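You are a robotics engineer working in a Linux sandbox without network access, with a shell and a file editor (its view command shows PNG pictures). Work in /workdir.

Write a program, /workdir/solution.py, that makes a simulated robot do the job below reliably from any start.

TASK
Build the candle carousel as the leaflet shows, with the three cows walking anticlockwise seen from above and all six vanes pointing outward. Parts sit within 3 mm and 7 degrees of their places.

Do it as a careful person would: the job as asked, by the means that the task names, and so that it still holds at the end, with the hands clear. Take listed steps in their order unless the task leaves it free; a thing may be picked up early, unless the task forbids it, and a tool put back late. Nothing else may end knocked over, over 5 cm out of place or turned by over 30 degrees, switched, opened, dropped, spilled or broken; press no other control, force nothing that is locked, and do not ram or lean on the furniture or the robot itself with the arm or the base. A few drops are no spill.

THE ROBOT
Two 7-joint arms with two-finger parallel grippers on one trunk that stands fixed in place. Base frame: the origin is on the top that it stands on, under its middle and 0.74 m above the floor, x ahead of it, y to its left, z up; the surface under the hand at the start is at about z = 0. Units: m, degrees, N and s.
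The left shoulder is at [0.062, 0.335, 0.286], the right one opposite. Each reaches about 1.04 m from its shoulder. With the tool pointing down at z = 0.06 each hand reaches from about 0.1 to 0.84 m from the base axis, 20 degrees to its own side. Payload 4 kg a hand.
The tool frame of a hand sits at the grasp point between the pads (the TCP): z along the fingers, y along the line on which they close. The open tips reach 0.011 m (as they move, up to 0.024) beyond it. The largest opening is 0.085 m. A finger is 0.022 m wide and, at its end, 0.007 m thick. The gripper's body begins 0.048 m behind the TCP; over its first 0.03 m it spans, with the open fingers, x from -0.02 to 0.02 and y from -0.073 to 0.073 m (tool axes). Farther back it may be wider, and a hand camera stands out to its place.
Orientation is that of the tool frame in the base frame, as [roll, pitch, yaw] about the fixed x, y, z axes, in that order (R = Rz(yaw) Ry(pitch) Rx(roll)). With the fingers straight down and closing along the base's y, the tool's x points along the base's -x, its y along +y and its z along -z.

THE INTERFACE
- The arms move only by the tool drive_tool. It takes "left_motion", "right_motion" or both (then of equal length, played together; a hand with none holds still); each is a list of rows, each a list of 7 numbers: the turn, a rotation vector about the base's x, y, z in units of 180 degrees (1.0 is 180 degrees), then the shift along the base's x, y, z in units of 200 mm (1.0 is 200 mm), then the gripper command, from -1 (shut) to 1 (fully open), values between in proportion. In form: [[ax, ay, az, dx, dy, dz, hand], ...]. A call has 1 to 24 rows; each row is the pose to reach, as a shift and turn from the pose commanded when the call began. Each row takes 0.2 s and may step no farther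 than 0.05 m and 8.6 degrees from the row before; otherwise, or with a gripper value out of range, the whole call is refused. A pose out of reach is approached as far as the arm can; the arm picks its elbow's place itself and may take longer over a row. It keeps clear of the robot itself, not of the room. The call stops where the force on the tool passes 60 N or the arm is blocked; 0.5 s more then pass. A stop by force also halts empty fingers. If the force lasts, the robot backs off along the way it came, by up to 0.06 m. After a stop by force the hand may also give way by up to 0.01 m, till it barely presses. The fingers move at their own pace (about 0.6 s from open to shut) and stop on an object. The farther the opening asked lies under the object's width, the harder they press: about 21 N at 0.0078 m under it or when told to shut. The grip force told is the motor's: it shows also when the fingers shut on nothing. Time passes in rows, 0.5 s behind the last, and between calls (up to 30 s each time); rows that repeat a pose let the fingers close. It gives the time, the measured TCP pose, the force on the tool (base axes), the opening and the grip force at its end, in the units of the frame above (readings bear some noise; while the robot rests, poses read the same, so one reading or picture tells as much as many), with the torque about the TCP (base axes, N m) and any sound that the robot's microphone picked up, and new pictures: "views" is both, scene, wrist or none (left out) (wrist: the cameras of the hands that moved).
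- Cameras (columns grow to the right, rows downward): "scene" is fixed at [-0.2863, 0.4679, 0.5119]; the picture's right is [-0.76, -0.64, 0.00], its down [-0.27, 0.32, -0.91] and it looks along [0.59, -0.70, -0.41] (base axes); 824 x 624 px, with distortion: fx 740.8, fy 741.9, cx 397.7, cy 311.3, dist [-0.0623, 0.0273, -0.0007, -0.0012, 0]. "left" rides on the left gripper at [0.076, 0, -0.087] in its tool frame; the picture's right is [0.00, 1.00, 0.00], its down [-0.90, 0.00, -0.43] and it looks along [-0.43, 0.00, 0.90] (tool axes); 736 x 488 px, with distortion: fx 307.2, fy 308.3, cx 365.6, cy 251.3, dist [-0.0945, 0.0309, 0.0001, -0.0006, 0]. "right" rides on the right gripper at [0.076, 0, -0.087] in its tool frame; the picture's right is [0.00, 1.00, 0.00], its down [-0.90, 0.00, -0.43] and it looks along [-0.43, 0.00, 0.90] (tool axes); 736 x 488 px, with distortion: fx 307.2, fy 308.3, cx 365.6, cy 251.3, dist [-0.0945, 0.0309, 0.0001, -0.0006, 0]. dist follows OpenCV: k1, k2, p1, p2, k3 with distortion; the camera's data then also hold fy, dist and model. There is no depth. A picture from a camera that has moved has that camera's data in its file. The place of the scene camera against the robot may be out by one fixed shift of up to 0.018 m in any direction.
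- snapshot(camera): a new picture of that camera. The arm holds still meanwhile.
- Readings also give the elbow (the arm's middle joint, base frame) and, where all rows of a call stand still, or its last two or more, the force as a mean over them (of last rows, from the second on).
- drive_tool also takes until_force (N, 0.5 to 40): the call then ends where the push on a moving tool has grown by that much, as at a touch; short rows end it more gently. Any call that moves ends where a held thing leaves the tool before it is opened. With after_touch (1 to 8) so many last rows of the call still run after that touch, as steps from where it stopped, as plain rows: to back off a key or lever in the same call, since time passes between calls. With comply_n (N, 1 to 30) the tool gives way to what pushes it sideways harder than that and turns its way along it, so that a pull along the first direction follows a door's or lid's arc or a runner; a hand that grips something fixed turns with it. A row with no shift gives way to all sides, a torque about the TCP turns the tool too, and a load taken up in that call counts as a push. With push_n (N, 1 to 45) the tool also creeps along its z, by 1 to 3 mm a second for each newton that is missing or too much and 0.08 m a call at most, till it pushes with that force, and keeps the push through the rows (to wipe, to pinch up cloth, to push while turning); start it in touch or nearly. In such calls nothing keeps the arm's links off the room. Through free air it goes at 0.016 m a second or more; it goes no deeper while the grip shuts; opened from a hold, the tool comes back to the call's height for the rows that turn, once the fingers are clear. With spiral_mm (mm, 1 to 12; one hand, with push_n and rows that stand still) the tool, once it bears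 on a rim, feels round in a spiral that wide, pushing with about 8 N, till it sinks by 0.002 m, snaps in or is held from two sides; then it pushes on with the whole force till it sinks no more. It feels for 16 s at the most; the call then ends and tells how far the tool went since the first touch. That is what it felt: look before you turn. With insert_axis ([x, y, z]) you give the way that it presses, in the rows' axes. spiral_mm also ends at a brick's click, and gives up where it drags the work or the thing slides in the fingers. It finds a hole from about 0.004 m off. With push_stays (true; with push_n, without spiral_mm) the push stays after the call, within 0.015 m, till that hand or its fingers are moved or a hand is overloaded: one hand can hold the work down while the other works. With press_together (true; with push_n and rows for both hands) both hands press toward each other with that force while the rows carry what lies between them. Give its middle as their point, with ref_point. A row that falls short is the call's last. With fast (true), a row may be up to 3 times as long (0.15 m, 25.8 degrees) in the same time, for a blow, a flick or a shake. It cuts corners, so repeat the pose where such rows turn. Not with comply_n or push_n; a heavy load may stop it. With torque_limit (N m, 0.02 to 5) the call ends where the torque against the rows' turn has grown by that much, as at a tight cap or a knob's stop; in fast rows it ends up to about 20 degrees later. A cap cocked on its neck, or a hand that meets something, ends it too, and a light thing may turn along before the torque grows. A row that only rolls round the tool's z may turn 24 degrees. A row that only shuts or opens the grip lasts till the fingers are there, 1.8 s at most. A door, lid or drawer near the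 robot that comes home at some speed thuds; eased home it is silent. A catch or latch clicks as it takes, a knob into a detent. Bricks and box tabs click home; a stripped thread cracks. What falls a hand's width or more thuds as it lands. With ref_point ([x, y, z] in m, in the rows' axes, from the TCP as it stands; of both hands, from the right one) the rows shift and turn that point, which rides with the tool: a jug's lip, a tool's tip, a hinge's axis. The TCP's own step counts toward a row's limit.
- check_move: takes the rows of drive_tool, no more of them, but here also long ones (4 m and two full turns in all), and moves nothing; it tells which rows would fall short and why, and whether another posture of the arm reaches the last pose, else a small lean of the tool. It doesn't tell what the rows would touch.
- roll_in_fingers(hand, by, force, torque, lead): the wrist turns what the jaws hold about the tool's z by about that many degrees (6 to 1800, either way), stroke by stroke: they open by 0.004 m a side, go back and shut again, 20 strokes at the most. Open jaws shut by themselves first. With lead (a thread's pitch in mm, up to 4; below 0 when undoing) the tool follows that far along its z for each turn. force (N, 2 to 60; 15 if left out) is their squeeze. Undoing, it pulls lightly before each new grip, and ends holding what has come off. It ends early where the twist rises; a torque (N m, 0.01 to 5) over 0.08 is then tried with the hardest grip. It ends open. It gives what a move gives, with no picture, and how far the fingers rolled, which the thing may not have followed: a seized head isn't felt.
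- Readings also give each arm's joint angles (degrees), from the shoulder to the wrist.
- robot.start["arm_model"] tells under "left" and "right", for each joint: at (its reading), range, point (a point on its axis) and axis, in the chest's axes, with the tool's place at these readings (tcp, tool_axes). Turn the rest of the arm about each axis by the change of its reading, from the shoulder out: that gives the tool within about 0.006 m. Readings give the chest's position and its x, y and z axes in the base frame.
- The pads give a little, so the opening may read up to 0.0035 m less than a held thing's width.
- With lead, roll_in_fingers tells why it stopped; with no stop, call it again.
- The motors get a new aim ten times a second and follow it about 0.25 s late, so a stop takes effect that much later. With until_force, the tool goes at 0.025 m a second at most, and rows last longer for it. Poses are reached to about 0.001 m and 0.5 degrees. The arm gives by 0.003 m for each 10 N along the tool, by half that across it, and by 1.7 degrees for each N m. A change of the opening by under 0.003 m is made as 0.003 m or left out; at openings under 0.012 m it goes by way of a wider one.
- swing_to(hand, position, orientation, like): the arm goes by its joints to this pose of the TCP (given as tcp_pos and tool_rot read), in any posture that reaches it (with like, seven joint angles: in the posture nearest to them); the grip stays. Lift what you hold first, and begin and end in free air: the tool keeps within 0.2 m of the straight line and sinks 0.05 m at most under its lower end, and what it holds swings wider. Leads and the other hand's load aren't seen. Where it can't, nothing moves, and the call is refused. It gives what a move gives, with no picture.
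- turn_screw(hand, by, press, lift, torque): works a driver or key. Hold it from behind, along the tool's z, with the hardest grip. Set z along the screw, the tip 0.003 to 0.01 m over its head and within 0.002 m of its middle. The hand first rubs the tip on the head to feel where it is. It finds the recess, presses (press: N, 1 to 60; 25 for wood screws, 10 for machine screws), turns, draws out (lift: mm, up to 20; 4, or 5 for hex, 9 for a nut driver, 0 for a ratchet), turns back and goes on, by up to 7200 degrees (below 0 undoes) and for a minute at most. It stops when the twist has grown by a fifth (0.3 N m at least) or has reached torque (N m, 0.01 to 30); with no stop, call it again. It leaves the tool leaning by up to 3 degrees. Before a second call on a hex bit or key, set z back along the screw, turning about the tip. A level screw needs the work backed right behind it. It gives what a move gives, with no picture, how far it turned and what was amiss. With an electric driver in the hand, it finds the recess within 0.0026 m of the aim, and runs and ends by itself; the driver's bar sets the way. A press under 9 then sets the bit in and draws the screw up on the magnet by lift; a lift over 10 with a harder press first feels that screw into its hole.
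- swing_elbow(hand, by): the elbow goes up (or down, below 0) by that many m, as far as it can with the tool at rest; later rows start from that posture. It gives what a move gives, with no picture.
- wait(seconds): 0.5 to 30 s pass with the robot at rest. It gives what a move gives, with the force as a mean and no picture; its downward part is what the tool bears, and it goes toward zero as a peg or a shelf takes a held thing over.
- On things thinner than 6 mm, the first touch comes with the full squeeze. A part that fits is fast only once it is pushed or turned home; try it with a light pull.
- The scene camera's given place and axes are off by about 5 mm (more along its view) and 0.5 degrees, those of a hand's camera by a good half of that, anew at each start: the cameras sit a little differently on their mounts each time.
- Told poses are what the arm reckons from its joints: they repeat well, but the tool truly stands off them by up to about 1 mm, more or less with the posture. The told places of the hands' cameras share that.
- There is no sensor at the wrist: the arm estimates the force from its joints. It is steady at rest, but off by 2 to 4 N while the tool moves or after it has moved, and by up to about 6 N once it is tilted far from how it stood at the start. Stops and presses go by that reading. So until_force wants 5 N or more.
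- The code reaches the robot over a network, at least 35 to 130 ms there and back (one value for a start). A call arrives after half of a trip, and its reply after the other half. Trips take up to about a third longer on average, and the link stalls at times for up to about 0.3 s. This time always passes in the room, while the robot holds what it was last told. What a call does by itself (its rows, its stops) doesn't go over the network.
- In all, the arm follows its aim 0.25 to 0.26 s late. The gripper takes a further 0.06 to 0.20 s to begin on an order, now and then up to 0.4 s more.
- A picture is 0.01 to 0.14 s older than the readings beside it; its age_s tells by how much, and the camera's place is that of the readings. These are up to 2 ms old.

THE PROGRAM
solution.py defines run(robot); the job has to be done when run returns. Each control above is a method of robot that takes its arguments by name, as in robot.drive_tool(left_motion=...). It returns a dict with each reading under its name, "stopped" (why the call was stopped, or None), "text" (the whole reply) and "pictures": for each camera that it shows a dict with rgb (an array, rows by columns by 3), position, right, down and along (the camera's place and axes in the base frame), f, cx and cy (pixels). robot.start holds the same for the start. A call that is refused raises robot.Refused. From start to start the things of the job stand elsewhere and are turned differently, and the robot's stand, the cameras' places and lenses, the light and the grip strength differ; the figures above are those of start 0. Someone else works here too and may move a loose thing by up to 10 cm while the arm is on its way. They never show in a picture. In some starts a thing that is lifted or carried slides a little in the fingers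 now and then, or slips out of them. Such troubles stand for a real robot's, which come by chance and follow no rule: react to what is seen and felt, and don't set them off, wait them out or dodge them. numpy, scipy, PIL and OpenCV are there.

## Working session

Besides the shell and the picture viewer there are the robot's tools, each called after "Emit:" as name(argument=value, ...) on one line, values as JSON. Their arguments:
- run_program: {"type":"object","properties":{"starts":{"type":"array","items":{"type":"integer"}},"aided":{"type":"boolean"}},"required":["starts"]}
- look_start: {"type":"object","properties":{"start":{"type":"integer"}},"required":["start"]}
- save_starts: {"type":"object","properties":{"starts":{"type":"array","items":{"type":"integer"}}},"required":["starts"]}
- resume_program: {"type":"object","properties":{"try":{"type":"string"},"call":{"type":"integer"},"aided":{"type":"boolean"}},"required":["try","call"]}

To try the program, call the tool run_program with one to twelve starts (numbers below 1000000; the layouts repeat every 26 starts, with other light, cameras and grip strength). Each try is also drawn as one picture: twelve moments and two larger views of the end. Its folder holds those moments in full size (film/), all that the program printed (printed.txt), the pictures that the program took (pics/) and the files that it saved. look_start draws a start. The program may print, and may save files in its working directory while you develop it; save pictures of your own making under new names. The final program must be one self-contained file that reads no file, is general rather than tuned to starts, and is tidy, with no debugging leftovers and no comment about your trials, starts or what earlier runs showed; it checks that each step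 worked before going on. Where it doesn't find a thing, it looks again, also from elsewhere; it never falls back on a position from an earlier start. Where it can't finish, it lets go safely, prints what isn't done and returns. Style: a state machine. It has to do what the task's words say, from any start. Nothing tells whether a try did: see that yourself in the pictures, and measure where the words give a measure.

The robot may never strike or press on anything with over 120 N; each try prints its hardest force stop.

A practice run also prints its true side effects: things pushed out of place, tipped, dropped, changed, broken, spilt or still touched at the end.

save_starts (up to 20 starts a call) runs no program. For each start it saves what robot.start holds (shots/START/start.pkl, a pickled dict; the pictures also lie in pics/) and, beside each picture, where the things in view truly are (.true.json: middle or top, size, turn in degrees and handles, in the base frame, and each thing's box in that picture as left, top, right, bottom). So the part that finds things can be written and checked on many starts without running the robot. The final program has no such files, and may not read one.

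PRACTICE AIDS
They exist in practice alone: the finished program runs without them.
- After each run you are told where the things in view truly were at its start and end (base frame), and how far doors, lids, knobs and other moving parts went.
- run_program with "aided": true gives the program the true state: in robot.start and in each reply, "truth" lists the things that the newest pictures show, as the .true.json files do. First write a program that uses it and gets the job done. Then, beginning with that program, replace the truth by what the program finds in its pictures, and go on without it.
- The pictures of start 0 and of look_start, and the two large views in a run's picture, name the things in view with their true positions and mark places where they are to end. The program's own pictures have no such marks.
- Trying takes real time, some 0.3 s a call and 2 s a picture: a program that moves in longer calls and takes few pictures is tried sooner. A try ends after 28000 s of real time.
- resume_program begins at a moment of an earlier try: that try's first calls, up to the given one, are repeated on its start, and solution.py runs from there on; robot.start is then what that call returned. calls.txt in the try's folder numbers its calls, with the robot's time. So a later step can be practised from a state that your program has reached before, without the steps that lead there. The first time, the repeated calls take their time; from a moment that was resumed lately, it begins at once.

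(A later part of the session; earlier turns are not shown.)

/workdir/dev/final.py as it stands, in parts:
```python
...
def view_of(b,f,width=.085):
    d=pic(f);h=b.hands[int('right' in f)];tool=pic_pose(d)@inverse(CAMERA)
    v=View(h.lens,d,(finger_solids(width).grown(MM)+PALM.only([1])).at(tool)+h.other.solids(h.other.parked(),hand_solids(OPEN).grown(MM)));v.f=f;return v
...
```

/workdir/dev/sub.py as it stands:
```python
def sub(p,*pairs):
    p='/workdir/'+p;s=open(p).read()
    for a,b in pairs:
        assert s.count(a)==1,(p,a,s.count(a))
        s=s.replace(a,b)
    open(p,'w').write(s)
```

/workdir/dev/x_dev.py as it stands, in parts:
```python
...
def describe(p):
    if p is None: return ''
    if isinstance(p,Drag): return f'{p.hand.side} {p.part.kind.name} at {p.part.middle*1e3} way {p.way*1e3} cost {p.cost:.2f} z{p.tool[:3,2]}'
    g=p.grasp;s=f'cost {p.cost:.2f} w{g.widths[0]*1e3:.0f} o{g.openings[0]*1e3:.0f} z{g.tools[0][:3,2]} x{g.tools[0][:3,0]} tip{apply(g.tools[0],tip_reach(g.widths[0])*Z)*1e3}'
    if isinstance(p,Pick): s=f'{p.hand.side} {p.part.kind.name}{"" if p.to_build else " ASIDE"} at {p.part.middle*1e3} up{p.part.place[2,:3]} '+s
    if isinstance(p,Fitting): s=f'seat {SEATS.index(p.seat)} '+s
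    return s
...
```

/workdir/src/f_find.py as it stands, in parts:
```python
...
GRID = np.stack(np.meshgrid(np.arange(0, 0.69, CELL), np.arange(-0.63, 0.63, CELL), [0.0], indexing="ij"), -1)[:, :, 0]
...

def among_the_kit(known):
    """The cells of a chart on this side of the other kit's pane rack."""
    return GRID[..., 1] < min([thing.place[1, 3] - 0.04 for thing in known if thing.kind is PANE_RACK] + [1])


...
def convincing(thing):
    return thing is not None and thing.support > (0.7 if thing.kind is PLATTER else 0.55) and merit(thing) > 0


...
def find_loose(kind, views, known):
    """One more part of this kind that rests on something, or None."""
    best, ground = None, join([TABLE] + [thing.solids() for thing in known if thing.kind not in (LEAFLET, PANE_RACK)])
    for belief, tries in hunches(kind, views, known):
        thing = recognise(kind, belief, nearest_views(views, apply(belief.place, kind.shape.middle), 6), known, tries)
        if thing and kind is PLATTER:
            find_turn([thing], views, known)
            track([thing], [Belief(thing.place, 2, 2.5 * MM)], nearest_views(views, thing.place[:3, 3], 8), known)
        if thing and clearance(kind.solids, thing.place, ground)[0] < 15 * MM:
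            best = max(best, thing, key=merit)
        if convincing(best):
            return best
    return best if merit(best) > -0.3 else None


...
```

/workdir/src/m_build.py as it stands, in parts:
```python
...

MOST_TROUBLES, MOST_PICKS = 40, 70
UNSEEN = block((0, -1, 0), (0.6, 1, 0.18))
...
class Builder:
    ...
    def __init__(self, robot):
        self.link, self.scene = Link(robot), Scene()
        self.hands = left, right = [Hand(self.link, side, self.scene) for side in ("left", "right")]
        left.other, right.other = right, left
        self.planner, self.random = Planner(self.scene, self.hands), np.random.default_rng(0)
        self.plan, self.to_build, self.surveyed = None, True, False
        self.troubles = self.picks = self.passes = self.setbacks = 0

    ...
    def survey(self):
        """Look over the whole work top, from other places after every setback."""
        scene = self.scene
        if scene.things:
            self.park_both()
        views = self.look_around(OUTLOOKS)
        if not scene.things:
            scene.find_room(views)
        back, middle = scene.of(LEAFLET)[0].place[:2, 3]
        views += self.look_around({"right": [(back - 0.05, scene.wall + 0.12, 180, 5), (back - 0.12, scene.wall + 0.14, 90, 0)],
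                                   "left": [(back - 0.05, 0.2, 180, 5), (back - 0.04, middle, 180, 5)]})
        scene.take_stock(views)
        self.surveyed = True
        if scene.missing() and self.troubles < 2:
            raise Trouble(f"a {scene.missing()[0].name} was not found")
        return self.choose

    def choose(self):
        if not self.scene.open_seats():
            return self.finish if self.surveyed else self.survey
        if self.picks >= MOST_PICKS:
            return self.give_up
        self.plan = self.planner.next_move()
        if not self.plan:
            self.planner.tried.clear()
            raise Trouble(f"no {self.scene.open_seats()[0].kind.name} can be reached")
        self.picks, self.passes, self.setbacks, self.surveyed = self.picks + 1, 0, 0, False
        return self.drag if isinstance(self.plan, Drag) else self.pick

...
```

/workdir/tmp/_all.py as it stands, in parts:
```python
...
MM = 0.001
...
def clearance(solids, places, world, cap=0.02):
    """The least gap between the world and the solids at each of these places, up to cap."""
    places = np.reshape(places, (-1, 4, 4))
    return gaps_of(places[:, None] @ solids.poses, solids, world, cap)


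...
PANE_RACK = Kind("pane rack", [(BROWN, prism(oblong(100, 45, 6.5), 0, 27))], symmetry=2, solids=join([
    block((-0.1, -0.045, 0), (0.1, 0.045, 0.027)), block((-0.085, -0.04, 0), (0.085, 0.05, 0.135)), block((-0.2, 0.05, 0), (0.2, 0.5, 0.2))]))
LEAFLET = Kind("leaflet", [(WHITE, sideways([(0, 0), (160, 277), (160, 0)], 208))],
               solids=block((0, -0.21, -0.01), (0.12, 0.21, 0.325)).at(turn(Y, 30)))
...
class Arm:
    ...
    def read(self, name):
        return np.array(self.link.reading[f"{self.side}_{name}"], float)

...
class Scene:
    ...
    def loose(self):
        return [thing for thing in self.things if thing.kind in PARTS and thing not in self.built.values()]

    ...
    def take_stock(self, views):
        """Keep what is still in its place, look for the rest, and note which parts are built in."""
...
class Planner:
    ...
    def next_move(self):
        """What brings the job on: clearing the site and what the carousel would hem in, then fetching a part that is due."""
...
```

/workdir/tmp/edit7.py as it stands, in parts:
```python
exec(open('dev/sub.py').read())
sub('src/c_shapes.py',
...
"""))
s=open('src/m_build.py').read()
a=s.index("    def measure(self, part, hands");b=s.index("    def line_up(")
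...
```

```bash
cd /workdir && export OPENBLAS_NUM_THREADS=1 && python3 - <<'EOF'
exec(open('dev/sub.py').read())
sub('src/f_find.py',('''def among_the_kit(known):
    """The cells of a chart on this side of the other kit's pane rack."""
    return GRID[..., 1] < min([thing.place[1, 3] - 0.04 for thing in known if thing.kind is PANE_RACK] + [1])
''','''def among_the_kit(known, points=GRID):
    """Which points lie on this side of the other kit's pane rack."""
    return points[..., 1] < min([thing.place[1, 3] - 0.04 for thing in known if thing.kind is PANE_RACK] + [1])
'''),
("""        if thing and clearance(kind.solids, thing.place, ground)[0] < 15 * MM:
""","""        if thing and clearance(kind.solids, thing.place, ground)[0] < 15 * MM and (among_the_kit(known, thing.middle - 0.02 * Y) or convincing(thing)):
"""),
('''"""One more part of this kind that rests on something, or None."""''','''"""One more part of this kind that rests on something, or None. By the other kit it has to be plain to see."""'''))
sub('src/m_build.py',("MOST_TROUBLES, MOST_PICKS = 40, 70","MOST_TROUBLES, MOST_PICKS, MOST_IDLE_SURVEYS = 40, 70, 8"),
("self.troubles = self.picks = self.passes = self.setbacks = 0","self.troubles = self.picks = self.passes = self.setbacks = self.idle_surveys = 0"),
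("        self.surveyed = True\n","        self.surveyed, self.idle_surveys = True, self.idle_surveys + 1\n"),
("        if self.picks >= MOST_PICKS:\n","        if self.picks >= MOST_PICKS or self.idle_surveys > MOST_IDLE_SURVEYS:\n"),
("self.picks, self.passes, self.setbacks, self.surveyed = self.picks + 1, 0, 0, False","self.picks, self.passes, self.setbacks, self.idle_surveys, self.surveyed = self.picks + 1, 0, 0, 0, False"))
EOF
cat > tmp/t_222d.py <<'EOF'
exec(open('/workdir/tmp/t_222b.py').read().split('def brief')[0])
for s in S[:4]:
    vs=[view_of(b,f) for f in s];t=time.time();sc.things=[t for t in sc.things if t not in sc.loose()];sc.take_stock(vs)
    print(len(sc.built),[((p.middle*1e3).round(),p.place[2,:3],p.support,p.cover) for p in sc.loose()],f'{time.time()-t:.0f}s',flush=True)
    if sc.loose(): t=time.time();r=b.planner.next_move();print('   ',type(r).__name__,r and describe(r),f'{time.time()-t:.0f}s',flush=True)
for t in sc.things:
    if t.kind in (LEAFLET,PANE_RACK): print(t.kind.name,t.place[:3,3])
EOF
timeout 560 python3 tmp/t_222d.py
```

```text
15 [(array([482., 405.,  10.]), array([-0.01,  0.31, -0.95]), np.float64(0.7968997791449121), np.float64(0.9028672254046002))] 26s
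    Pick left vane at [482.22 404.6    9.58] up[-0.01  0.31 -0.95] cost 10.86 w10 o16 z[0.5  0.   0.87] x[-0.87  0.    0.5 ] tip[11.7   0.    3.68] 11s
15 [(array([482., 404.,  10.]), array([-0.01,  0.29, -0.96]), np.float64(0.8148614694654627), np.float64(0.8846765846735137))] 18s
    Pick left vane at [482.33 404.1   10.37] up[-0.01  0.29 -0.96] cost 10.35 w10 o16 z[0.5  0.   0.87] x[-0.87  0.    0.5 ] tip[11.7   0.    3.68] 1s
15 [(array([482., 405.,   9.]), array([-0.01,  0.3 , -0.95]), np.float64(0.779668514279207), np.float64(0.9059724879804419))] 18s
    Pick left vane at [482.41 404.74   9.42] up[-0.01  0.3  -0.95] cost 10.96 w10 o16 z[0.5  0.   0.87] x[-0.87  0.    0.5 ] tip[11.7   0.    3.68] 1s
15 [(array([482., 404.,  10.]), array([-0.  ,  0.3 , -0.95]), np.float64(0.8328698712518477), np.float64(0.8863124625629911))] 17s
    Pick left vane at [482.37 404.01  10.32] up[-0.    0.3  -0.95] cost 10.46 w10 o16 z[0.5  0.   0.87] x[-0.87  0.    0.5 ] tip[11.7   0.    3.68] 1s
leaflet [ 0.5  -0.04  0.  ]
leaflet [0.5  0.53 0.  ]
pane rack [ 0.31  0.38 -0.  ]
```

```bash
cd /workdir && cat dev/build.py && cat dev/x_dev.py | cut -c1-240
```

```text
# build.py            -> final program
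# build.py dev [stock] [resume=path] [extra files]
import glob,sys,pickle,base64,zlib
src=''.join(open(f).read() for f in sorted(glob.glob('/workdir/src/*.py')))
args=sys.argv[1:]
if args[:1]==['dev']:
    stock=[pickle.load(open(f'/workdir/tmp/stock{s}.pkl','rb')) for s in range(26)] if 'stock' in args else []
    resume=None
    for a in args:
        if a.startswith('resume='):
            resume=pickle.load(open(a[7:],'rb'));p=pickle.load(open('/workdir/shots/0/start.pkl','rb'))['pictures']
            resume['lenses']={s:{k:v for k,v in p[s].items() if k!='rgb'} for s in('left','right')}
    src+='\n\nimport base64,pickle,zlib\nSTOCK,RESUME=pickle.loads(zlib.decompress(base64.b64decode(%r)))\n'%base64.b64encode(zlib.compress(pickle.dumps((stock,resume))))
    src+=open('/workdir/dev/x_dev.py').read()
for f in args:
    if f.endswith('.py'): src+='\n\n'+open(f).read()
open('/workdir/solution.py','w').write(src); compile(src,'solution.py','exec')
# development hooks: logging, stored surveys, saved states
import base64,pickle,time,zlib
np.set_printoptions(precision=2,suppress=True,linewidth=200)
KINDS={k.name:k for k in list(globals().values()) if isinstance(k,Kind)}
SEATS=[s for st in STEPS for s in st]
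_log=open('log.txt','w');_calls=open('calls.pkl','wb');_t0=time.time();_B=[None];_n=[0]
def LOG(*a):
    print(f"[{_n[0]} {_B[0].link.reading['clock']:.0f}s {time.time()-_t0:.0f}r]",*a,file=_log,flush=True)
_call=Link.call
def call(self,name,**k):
    try: r=_call(self,name,**k)
    except Trouble as t:
        LOG('  REFUSED',name,k,t,[np.degrees(h.joints) for h in _B[0].hands]);raise
    _n[0]+=1;pickle.dump((_n[0],name,k,{a:v for a,v in r.items() if a!='pictures'}),_calls);_calls.flush()
    if name=='snapshot':
        h=[h for h in _B[0].hands if h.side==k['camera']][0]
        pickle.dump(dict(side=h.side,reading={k:v for k,v in self.reading.items() if k not in('pictures','text')},state=state_of(_B[0]),picture=r['pictures'][h.side]),open(f'snap{_n[0]:04d}.pkl','wb'))
    if r.get('stopped'): LOG('  STOPPED',name,r['stopped'],k.get('like',''),[np.degrees(h.joints) for h in _B[0].hands] if name=='swing_to' else '')
    return r
Link.call=call
def rel(a,b):
    t=inverse(b)@a;return '('+' '.join(f'{x:.1f}' for x in t[:3,3]*1e3)+' / '+' '.join(f'{x:.1f}' for x in np.degrees(rotation_vector(t)))+')'
_sight=Builder.sight
def sight(self,hand,part,*a):
    p=part.place;_in[0]=[]
    try: return _sight(self,hand,part,*a)
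    finally: LOG('  sight',part.kind.name,rel(part.place,p),*_in[0]);_in[0]=None
Builder.sight=sight
_track=track;_in=[None]
def track(things,*a):
    _track(things,*a)
    if _in[0] is not None: _in[0].append(f's{things[0].support:.2f}/c{things[0].cover:.2f}'+''.join(f'+{t.support:.2f}' for t in things[1:]))
_measure=Builder.measure
def measure(self,part,hands,seat=None,afresh=True):
    p,q=part.place,seat and self.scene.parent(seat).place
    _in[0]=[]
    try: _measure(self,part,hands,seat,afresh)
    finally: tr,_in[0]=_in[0],None;LOG('  measure' if afresh else '   fine',len(hands),part.kind.name,rel(part.place,p),f's{part.support:.2f}/c{part.cover:.2f}',*(('parent',rel(self.scene.parent(seat).place,q),f's{self.scene.parent(seat).su
Builder.measure=measure
_enter=Builder.enter
def enter(self,gate,aside):
    r=_enter(self,gate,aside);LOG('  ENTER',self.holder.part.kind.name,gate,aside*1e3,'IN' if r else 'rim',rel(self.holder.part.place@inverse(self.plan.same),self.scene.goal(self.plan.seat)));return r
Builder.enter=enter
_drive=Arm.drive;_low=[None]
def drive(self,targets,**o):
    r=_drive(self,targets,**o)
    if _low[0] is not None:
        pl=_B[0].plan;g=_B[0].scene.goal(pl.seat)@pl.same if isinstance(pl,Fitting) else pl.tool if isinstance(pl,Drag) else pl.place
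        LOG('   step',((self.part.place if self.part else self.tool)[:3,3]-g[:3,3])*1e3,'lag',(self.tool[:3,3]-self.aim[:3,3])*1e3,'F',self.read('wrist_force')-_low[0])
    return r
Arm.drive=drive
_lower=Hand.lower
def lower(self,*a):
    _low[0]=self.read('wrist_force') if STEPLOG else None
    try: return _lower(self,*a)
    finally: _low[0]=None
Hand.lower=lower;STEPLOG=True
def state_of(b):
    sc=b.scene;ix=sc.things.index
    return dict(wall=sc.wall,things=[(t.kind.name,t.place) for t in sc.things],built={SEATS.index(s):ix(t) for s,t in sc.built.items()},
      lens=[h.lens.offset for h in b.hands],flags={k:getattr(b,k) for k in('to_build','surveyed','passes','setbacks')},tones=[h.lens.table_tone for h in b.hands],
      hands=[dict(part=ix(h.part) if h.part else None,grasp=h.grasp.columns if h.grasp else None,opening=h.opening,aim=h.aim) for h in b.hands])
def restore(b,d):
    sc=b.scene;sc.wall=d['wall'];sc.things=[Thing(KINDS[n],T) for n,T in d['things']];sc.built={SEATS[i]:sc.things[j] for i,j in d.get('built',{}).items()}
    b.__dict__.update(d.get('flags',{}))
    for h,o,t in zip(b.hands,d['lens'],d['tones']): h.lens.offset,h.lens.table_tone=o,t
    for h,x in zip(b.hands,d.get('hands',())):
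        h.opening,h.aim=x['opening'],x['aim']
        if x['part'] is not None: h.part,h.grasp=sc.things[x['part']],Grasps(*x['grasp']);h.load=h.part.kind.solids.at(inverse(h.grasp.tools[0]))
def describe(p):
    if p is None: return ''
    if isinstance(p,Drag): return f'{p.hand.side} {p.part.kind.name} at {p.part.middle*1e3} way {p.way*1e3} cost {p.cost:.2f} z{p.tool[:3,2]}'
    g=p.grasp;s=f'cost {p.cost:.2f} w{g.widths[0]*1e3:.0f} o{g.openings[0]*1e3:.0f} z{g.tools[0][:3,2]} x{g.tools[0][:3,0]} tip{apply(g.tools[0],tip_reach(g.widths[0])*Z)*1e3}'
    if isinstance(p,Pick): s=f'{p.hand.side} {p.part.kind.name}{"" if p.to_build else " ASIDE"} at {p.part.middle*1e3} up{p.part.place[2,:3]} '+s
    if isinstance(p,Fitting): s=f'seat {SEATS.index(p.seat)} '+s
    return s
def wrap(name):
    f=getattr(Builder,name)
    def g(self):
        LOG(name.upper(),describe(self.plan) if name in('pick','drag','pass_on','carry') else '')
        if name in('choose','examine','survey','recover','finish'):
            pickle.dump(dict(state_of(self),name=name,n=_n[0],reading={k:v for k,v in self.link.reading.items() if k not in('pictures','text')}),open(f'state{_n[0]:04d}.pkl','wb'))
        try: return f(self)
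        except Trouble as t: LOG('TROUBLE',t);raise
    setattr(Builder,name,g)
for _s in ('survey','choose','drag','pick','examine','pass_on','carry','insert','square_up','release','lay_down','recover','finish','give_up'):
    if hasattr(Builder,_s): wrap(_s)
def DEV_SKIP(robot): return ()
def run(robot):
    if RESUME:
        st=dict(RESUME['reading']);st.update(robot.start);st['pictures']={s:dict(RESUME['lenses'][s],rgb=np.zeros((488,736,3),'u1')) for s in('left','right')}
        class R:
            start=st;Refused=robot.Refused
            def __getattr__(s,n): return getattr(robot,n)
        b=_B[0]=Builder(R());restore(b,RESUME);_n[0]=RESUME['n'];state=getattr(b,RESUME['name'])
    else:
        b=_B[0]=Builder(robot);key=np.r_[robot.start['left_tcp_pos'],robot.start['right_tcp_pos']]
        d=min(STOCK,key=lambda d:norm(d['key']-key),default=None)
        if d and norm(d['key']-key)<.002: restore(b,d);state=b.choose
        else: state=b.survey
    for k in DEV_SKIP(robot): [st.clear() for st in STEPS if st and st[0].kind.name==k]
    global MOST_TROUBLES;MOST_TROUBLES=globals().get('DEV_TROUBLES',6)
    b.run(state);LOG('END',len(b.scene.built));print('built',len(b.scene.built),'troubles',b.troubles,'calls',_n[0],f'real {time.time()-_t0:.0f}','MB',__import__('resource').getrusage(0).ru_maxrss//1000)
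```

```bash
cd /workdir && ls -la . tmp | head -100 && wc -l src/*.py solution.py
```

```text
.:
total 184
drwxr-xr-x   9 agent agent   4096 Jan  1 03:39 .
drwxr-xr-x  22 root  root    4096 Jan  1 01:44 ..
drwxr-xr-x   2 agent agent   4096 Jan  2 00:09 dev
drwxr-xr-x   2 agent agent   4096 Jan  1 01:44 pics
drwxr-xr-x 144 agent agent   4096 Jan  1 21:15 runs
drwxr-xr-x  28 agent agent   4096 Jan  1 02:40 shots
-rw-r--r--   1 agent agent 139401 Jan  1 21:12 solution.py
drwxr-xr-x   2 agent agent   4096 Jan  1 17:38 src
drwxr-xr-x   3 agent agent   4096 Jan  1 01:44 start0
drwxr-xr-x  13 agent agent   4096 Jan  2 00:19 tmp

tmp:
total 52352
drwxr-xr-x 13 agent agent     4096 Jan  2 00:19 .
drwxr-xr-x  9 agent agent     4096 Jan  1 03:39 ..
-rw-r--r--  1 agent agent   140566 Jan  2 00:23 _all.py
-rw-r--r--  1 agent agent      194 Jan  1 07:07 a.py
-rw-r--r--  1 agent agent    66279 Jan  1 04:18 boot.pkl
-rw-r--r--  1 agent agent    14550 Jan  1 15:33 comp0.pkl
-rw-r--r--  1 agent agent    14452 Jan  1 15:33 comp1.pkl
-rw-r--r--  1 agent agent      315 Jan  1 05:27 dbg.py
-rw-r--r--  1 agent agent     2025 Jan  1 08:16 e1.py
-rw-r--r--  1 agent agent     2078 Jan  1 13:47 ed.py
-rw-r--r--  1 agent agent     4266 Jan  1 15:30 edit7.py
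-rw-r--r--  1 agent agent  1653982 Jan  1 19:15 ends.png
-rw-r--r--  1 agent agent     1001 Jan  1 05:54 f0.txt
-rw-r--r--  1 agent agent      210 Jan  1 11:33 f1.txt
-rw-r--r--  1 agent agent      210 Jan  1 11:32 f2.txt
drwxr-xr-x 14 agent agent     4096 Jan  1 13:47 fake
-rw-r--r--  1 agent agent 26369168 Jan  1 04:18 feat.npy
-rw-r--r--  1 agent agent     1730 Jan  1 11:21 fix1.py
-rw-r--r--  1 agent agent     3575 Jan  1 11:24 fix2.py
-rw-r--r--  1 agent agent      103 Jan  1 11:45 fk2.txt
-rw-r--r--  1 agent agent      111 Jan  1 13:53 fk22.txt
-rw-r--r--  1 agent agent      111 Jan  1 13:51 fk24.txt
-rw-r--r--  1 agent agent      103 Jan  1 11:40 fk3.txt
-rw-r--r--  1 agent agent      103 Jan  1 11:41 fk4.txt
-rw-r--r--  1 agent agent      103 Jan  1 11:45 fk7.txt
-rw-r--r--  1 agent agent      701 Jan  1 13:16 h0.txt
-rw-r--r--  1 agent agent      691 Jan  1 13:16 h1.txt
-rw-r--r--  1 agent agent  4650667 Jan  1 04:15 lay0.png
-rw-r--r--  1 agent agent  3434713 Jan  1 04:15 lay1.png
-rw-r--r--  1 agent agent      278 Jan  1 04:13 lens_left.pkl
-rw-r--r--  1 agent agent      278 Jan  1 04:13 lens_right.pkl
-rw-r--r--  1 agent agent      504 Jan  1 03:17 lst.py
-rw-r--r--  1 agent agent   471147 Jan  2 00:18 m.png
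-rw-r--r--  1 agent agent  1591305 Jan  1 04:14 m2.png
-rw-r--r--  1 agent agent   955403 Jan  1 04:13 m3.png
-rw-r--r--  1 agent agent      362 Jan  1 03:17 mont.py
-rw-r--r--  1 agent agent     2292 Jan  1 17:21 o0.txt
-rw-r--r--  1 agent agent      654 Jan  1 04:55 o1
-rw-r--r--  1 agent agent     6021 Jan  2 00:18 o1.txt
-rw-r--r--  1 agent agent      611 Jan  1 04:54 o2
-rw-r--r--  1 agent agent      558 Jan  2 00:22 o2.txt
-rw-r--r--  1 agent agent 13184648 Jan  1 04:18 px.npy
-rw-r--r--  1 agent agent     2240 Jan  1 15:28 s0.txt
-rw-r--r--  1 agent agent     1311 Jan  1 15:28 s1.txt
-rw-r--r--  1 agent agent     5312 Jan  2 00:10 s222.pkl
-rw-r--r--  1 agent agent     4385 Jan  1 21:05 s30.pkl
-rw-r--r--  1 agent agent   139050 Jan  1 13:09 solution_018_dev.py
-rw-r--r--  1 agent agent   137469 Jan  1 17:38 solution_022.py
-rw-r--r--  1 agent agent   139401 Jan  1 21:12 solution_026.py
drwxr-xr-x  2 agent agent     4096 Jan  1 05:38 src_bak1
drwxr-xr-x  2 agent agent     4096 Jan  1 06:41 src_bak2
drwxr-xr-x  2 agent agent     4096 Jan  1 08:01 src_bak3
drwxr-xr-x  2 agent agent     4096 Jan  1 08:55 src_bak4
drwxr-xr-x  2 agent agent     4096 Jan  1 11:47 src_bak5
drwxr-xr-x  2 agent agent     4096 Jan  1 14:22 src_bak6
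drwxr-xr-x  2 agent agent     4096 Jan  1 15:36 src_bak7
drwxr-xr-x  2 agent agent     4096 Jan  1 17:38 src_bak8
drwxr-xr-x  2 agent agent     4096 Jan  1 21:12 src_bak9
-rw-r--r--  1 agent agent     4980 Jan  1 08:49 stock0.pkl
-rw-r--r--  1 agent agent     4980 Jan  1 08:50 stock1.pkl
-rw-r--r--  1 agent agent     4980 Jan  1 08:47 stock10.pkl
-rw-r--r--  1 agent agent     4980 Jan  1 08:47 stock11.pkl
-rw-r--r--  1 agent agent     4980 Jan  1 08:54 stock12.pkl
-rw-r--r--  1 agent agent     4980 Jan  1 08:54 stock13.pkl
-rw-r--r--  1 agent agent     4980 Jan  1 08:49 stock14.pkl
-rw-r--r--  1 agent agent     4980 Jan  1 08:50 stock15.pkl
-rw-r--r--  1 agent agent     4980 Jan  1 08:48 stock16.pkl
-rw-r--r--  1 agent agent     4980 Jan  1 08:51 stock17.pkl
-rw-r--r--  1 agent agent     4980 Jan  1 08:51 stock18.pkl
-rw-r--r--  1 agent agent     4980 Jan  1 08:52 stock19.pkl
-rw-r--r--  1 agent agent     4980 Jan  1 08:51 stock2.pkl
-rw-r--r--  1 agent agent     4980 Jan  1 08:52 stock20.pkl
-rw-r--r--  1 agent agent     4980 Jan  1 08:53 stock21.pkl
-rw-r--r--  1 agent agent     4980 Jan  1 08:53 stock22.pkl
-rw-r--r--  1 agent agent     4816 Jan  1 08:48 stock23.pkl
-rw-r--r--  1 agent agent     4980 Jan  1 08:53 stock24.pkl
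-rw-r--r--  1 agent agent     4980 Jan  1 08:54 stock25.pkl
-rw-r--r--  1 agent agent     4980 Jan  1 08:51 stock3.pkl
-rw-r--r--  1 agent agent     4980 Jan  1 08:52 stock4.pkl
-rw-r--r--  1 agent agent     4980 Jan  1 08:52 stock5.pkl
-rw-r--r--  1 agent agent     4816 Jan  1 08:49 stock6.pkl
-rw-r--r--  1 agent agent     4980 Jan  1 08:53 stock7.pkl
-rw-r--r--  1 agent agent     4980 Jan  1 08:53 stock8.pkl
-rw-r--r--  1 agent agent     4980 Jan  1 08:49 stock9.pkl
   120 src/a_geometry.py
   135 src/b_solids.py
   144 src/c_shapes.py
    99 src/d_parts.py
   202 src/e_vision.py
   200 src/f_colour.py
   196 src/f_find.py
    91 src/g_kinematics.py
   243 src/h_arm.py
   209 src/i_scene.py
   147 src/j_grasps.py
   132 src/k_hand.py
   333 src/l_plan.py
   387 src/m_build.py
  2627 solution.py
  5265 total
```

```bash
cd /workdir && for f in src/*.py; do diff -q $f tmp/src_bak9/$(basename $f); done; diff -r tmp/src_bak9 src | grep -v pycache | head -400; cat dev/build.py
```

```text
Files src/f_find.py and tmp/src_bak9/f_find.py differ
Files src/i_scene.py and tmp/src_bak9/i_scene.py differ
Files src/j_grasps.py and tmp/src_bak9/j_grasps.py differ
Files src/l_plan.py and tmp/src_bak9/l_plan.py differ
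Files src/m_build.py and tmp/src_bak9/m_build.py differ
diff -r tmp/src_bak9/f_find.py src/f_find.py
61,63c61,63
< def among_the_kit(known):
<     """The cells of a chart on this side of the other kit's pane rack."""
<     return GRID[..., 1] < min([thing.place[1, 3] - 0.04 for thing in known if thing.kind is PANE_RACK] + [1])
---
> def among_the_kit(known, points=GRID):
>     """Which points lie on this side of the other kit's pane rack."""
>     return points[..., 1] < min([thing.place[1, 3] - 0.04 for thing in known if thing.kind is PANE_RACK] + [1])
135,136c135,136
< def seeds(kind, views, known, heights, count, upright_only=False):
<     """Points where unexplained paint of this kind is thickest."""
---
> def seeds(kind, views, known, heights, count, upright_only=False, astray=False):
>     """Points where unexplained paint of this kind is thickest, among the kit or else outside it."""
140c140
<     volume[:, taken(thing for thing in known if thing.kind is LEAFLET) | ~among_the_kit(known)] = -1
---
>     volume[:, taken(thing for thing in known if thing.kind is LEAFLET) | (among_the_kit(known) == astray)] = -1
145c145
<     """Beliefs to try for a loose part: first as it usually stands, then lying in any way, at last high up."""
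---
>     """Beliefs to try for a loose part: first as it usually stands, then lying in any way, high up, at last by the other kit."""
156,157c156,157
<     for heights, count in (((0.006, 0.018, 0.03, 0.045), 4), (np.arange(0.06, 0.2, 0.015), 2)):
<         for point in seeds(kind, views, known, heights, count):
---
>     for heights, count, astray in (((0.006, 0.018, 0.03, 0.045), 4, False), (np.arange(0.06, 0.2, 0.015), 2, False), ((0.006, 0.018), 4, True)):
>         for point in seeds(kind, views, known, heights, count, astray=astray):
173c173
<     """One more part of this kind that rests on something, or None."""
---
>     """One more part of this kind that rests on something, or None. By the other kit it has to be plain to see."""
180c180
<         if thing and clearance(kind.solids, thing.place, ground)[0] < 15 * MM:
---
>         if thing and clearance(kind.solids, thing.place, ground)[0] < 15 * MM and (among_the_kit(known, thing.middle - 0.02 * Y) or convincing(thing)):
diff -r tmp/src_bak9/i_scene.py src/i_scene.py
103a104,109
>     def level_round_parts(self):
>         """A round part is the same however it is rolled: take it so that the fingers can close level on it as it lies."""
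>         for part in self.loose():
>             if not part.kind.symmetry and abs(part.place[2, 2]) < 0.9:
>                 part.place = part.place @ turn(Z, heading(part.place[2]))
> 
diff -r tmp/src_bak9/j_grasps.py src/j_grasps.py
54c54,56
<              pinch(*across(Y, 7, 0, 0, (22, 46)), Z, SLOPES, HALF[::2], True, 0.5, (0.5, 4, 8), (-5, 0, 5))],
---
>              pinch(*across(Y, 7, 0, 0, (22, 46)), Z, SLOPES, HALF[::2], True, 0.5, (0.5, 4, 8), (-5, 0, 5)),
>              pinch(*across(Y, 7, 0, 0, (30, 46)), Z, [-50, -40, 40, 50], [0], True, 1, (3.2, 4.2), (-7.5, -6.5, 6.5, 7.5)),
>              pinch(*across(Y, 7, 0, 0, (-8, 8)), Z, [-120, -105, -90, -75, -60, 60, 75, 90, 105, 120], [0], False, 0, (3, 4, 5), (-7, -4, 0, 4, 7))],
diff -r tmp/src_bak9/l_plan.py src/l_plan.py
48a49
>         scene.level_round_parts()
diff -r tmp/src_bak9/m_build.py src/m_build.py
5c5
< MOST_TROUBLES, MOST_PICKS = 40, 70
---
> MOST_TROUBLES, MOST_PICKS, MOST_IDLE_SURVEYS = 40, 70, 8
25c25
<         self.troubles = self.picks = self.passes = self.setbacks = 0
---
>         self.troubles = self.picks = self.passes = self.setbacks = self.idle_surveys = 0
54c54
<         self.surveyed = True
---
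>         self.surveyed, self.idle_surveys = True, self.idle_surveys + 1
62c62
<         if self.picks >= MOST_PICKS:
---
>         if self.picks >= MOST_PICKS or self.idle_surveys > MOST_IDLE_SURVEYS:
68c68
<         self.picks, self.passes, self.setbacks, self.surveyed = self.picks + 1, 0, 0, False
---
>         self.picks, self.passes, self.setbacks, self.idle_surveys, self.surveyed = self.picks + 1, 0, 0, 0, False
363c363
<         """One attempt to lower the held part into a mouth; if it stops on the rim, it is lifted again."""
---
>         """One attempt to lower the held part into a mouth; if it stops on the rim or well short of home, it is lifted again."""
372,375c372,374
<         if depth() < ENTERED:
<             hand.slide(start, 3 * MM)
<             return False
<         if gate == len(mouths) - 1:
---
>         if depth() >= ENTERED:
>             if gate < len(mouths) - 1:
>                 return True
379,380c378,382
<             hand.slide(shift(MM * Z) @ hand.aim)
<         return True
---
>             if depth() > seat.depth - 4.5 * MM:
>                 hand.slide(shift(MM * Z) @ hand.aim)
>                 return True
>         hand.slide(start, 3 * MM)
>         return False
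# build.py            -> final program
# build.py dev [stock] [resume=path] [extra files]
import glob,sys,pickle,base64,zlib
src=''.join(open(f).read() for f in sorted(glob.glob('/workdir/src/*.py')))
args=sys.argv[1:]
if args[:1]==['dev']:
    stock=[pickle.load(open(f'/workdir/tmp/stock{s}.pkl','rb')) for s in range(26)] if 'stock' in args else []
    resume=None
    for a in args:
        if a.startswith('resume='):
            resume=pickle.load(open(a[7:],'rb'));p=pickle.load(open('/workdir/shots/0/start.pkl','rb'))['pictures']
            resume['lenses']={s:{k:v for k,v in p[s].items() if k!='rgb'} for s in('left','right')}
    src+='\n\nimport base64,pickle,zlib\nSTOCK,RESUME=pickle.loads(zlib.decompress(base64.b64decode(%r)))\n'%base64.b64encode(zlib.compress(pickle.dumps((stock,resume))))
    src+=open('/workdir/dev/x_dev.py').read()
for f in args:
    if f.endswith('.py'): src+='\n\n'+open(f).read()
open('/workdir/solution.py','w').write(src); compile(src,'solution.py','exec')
```

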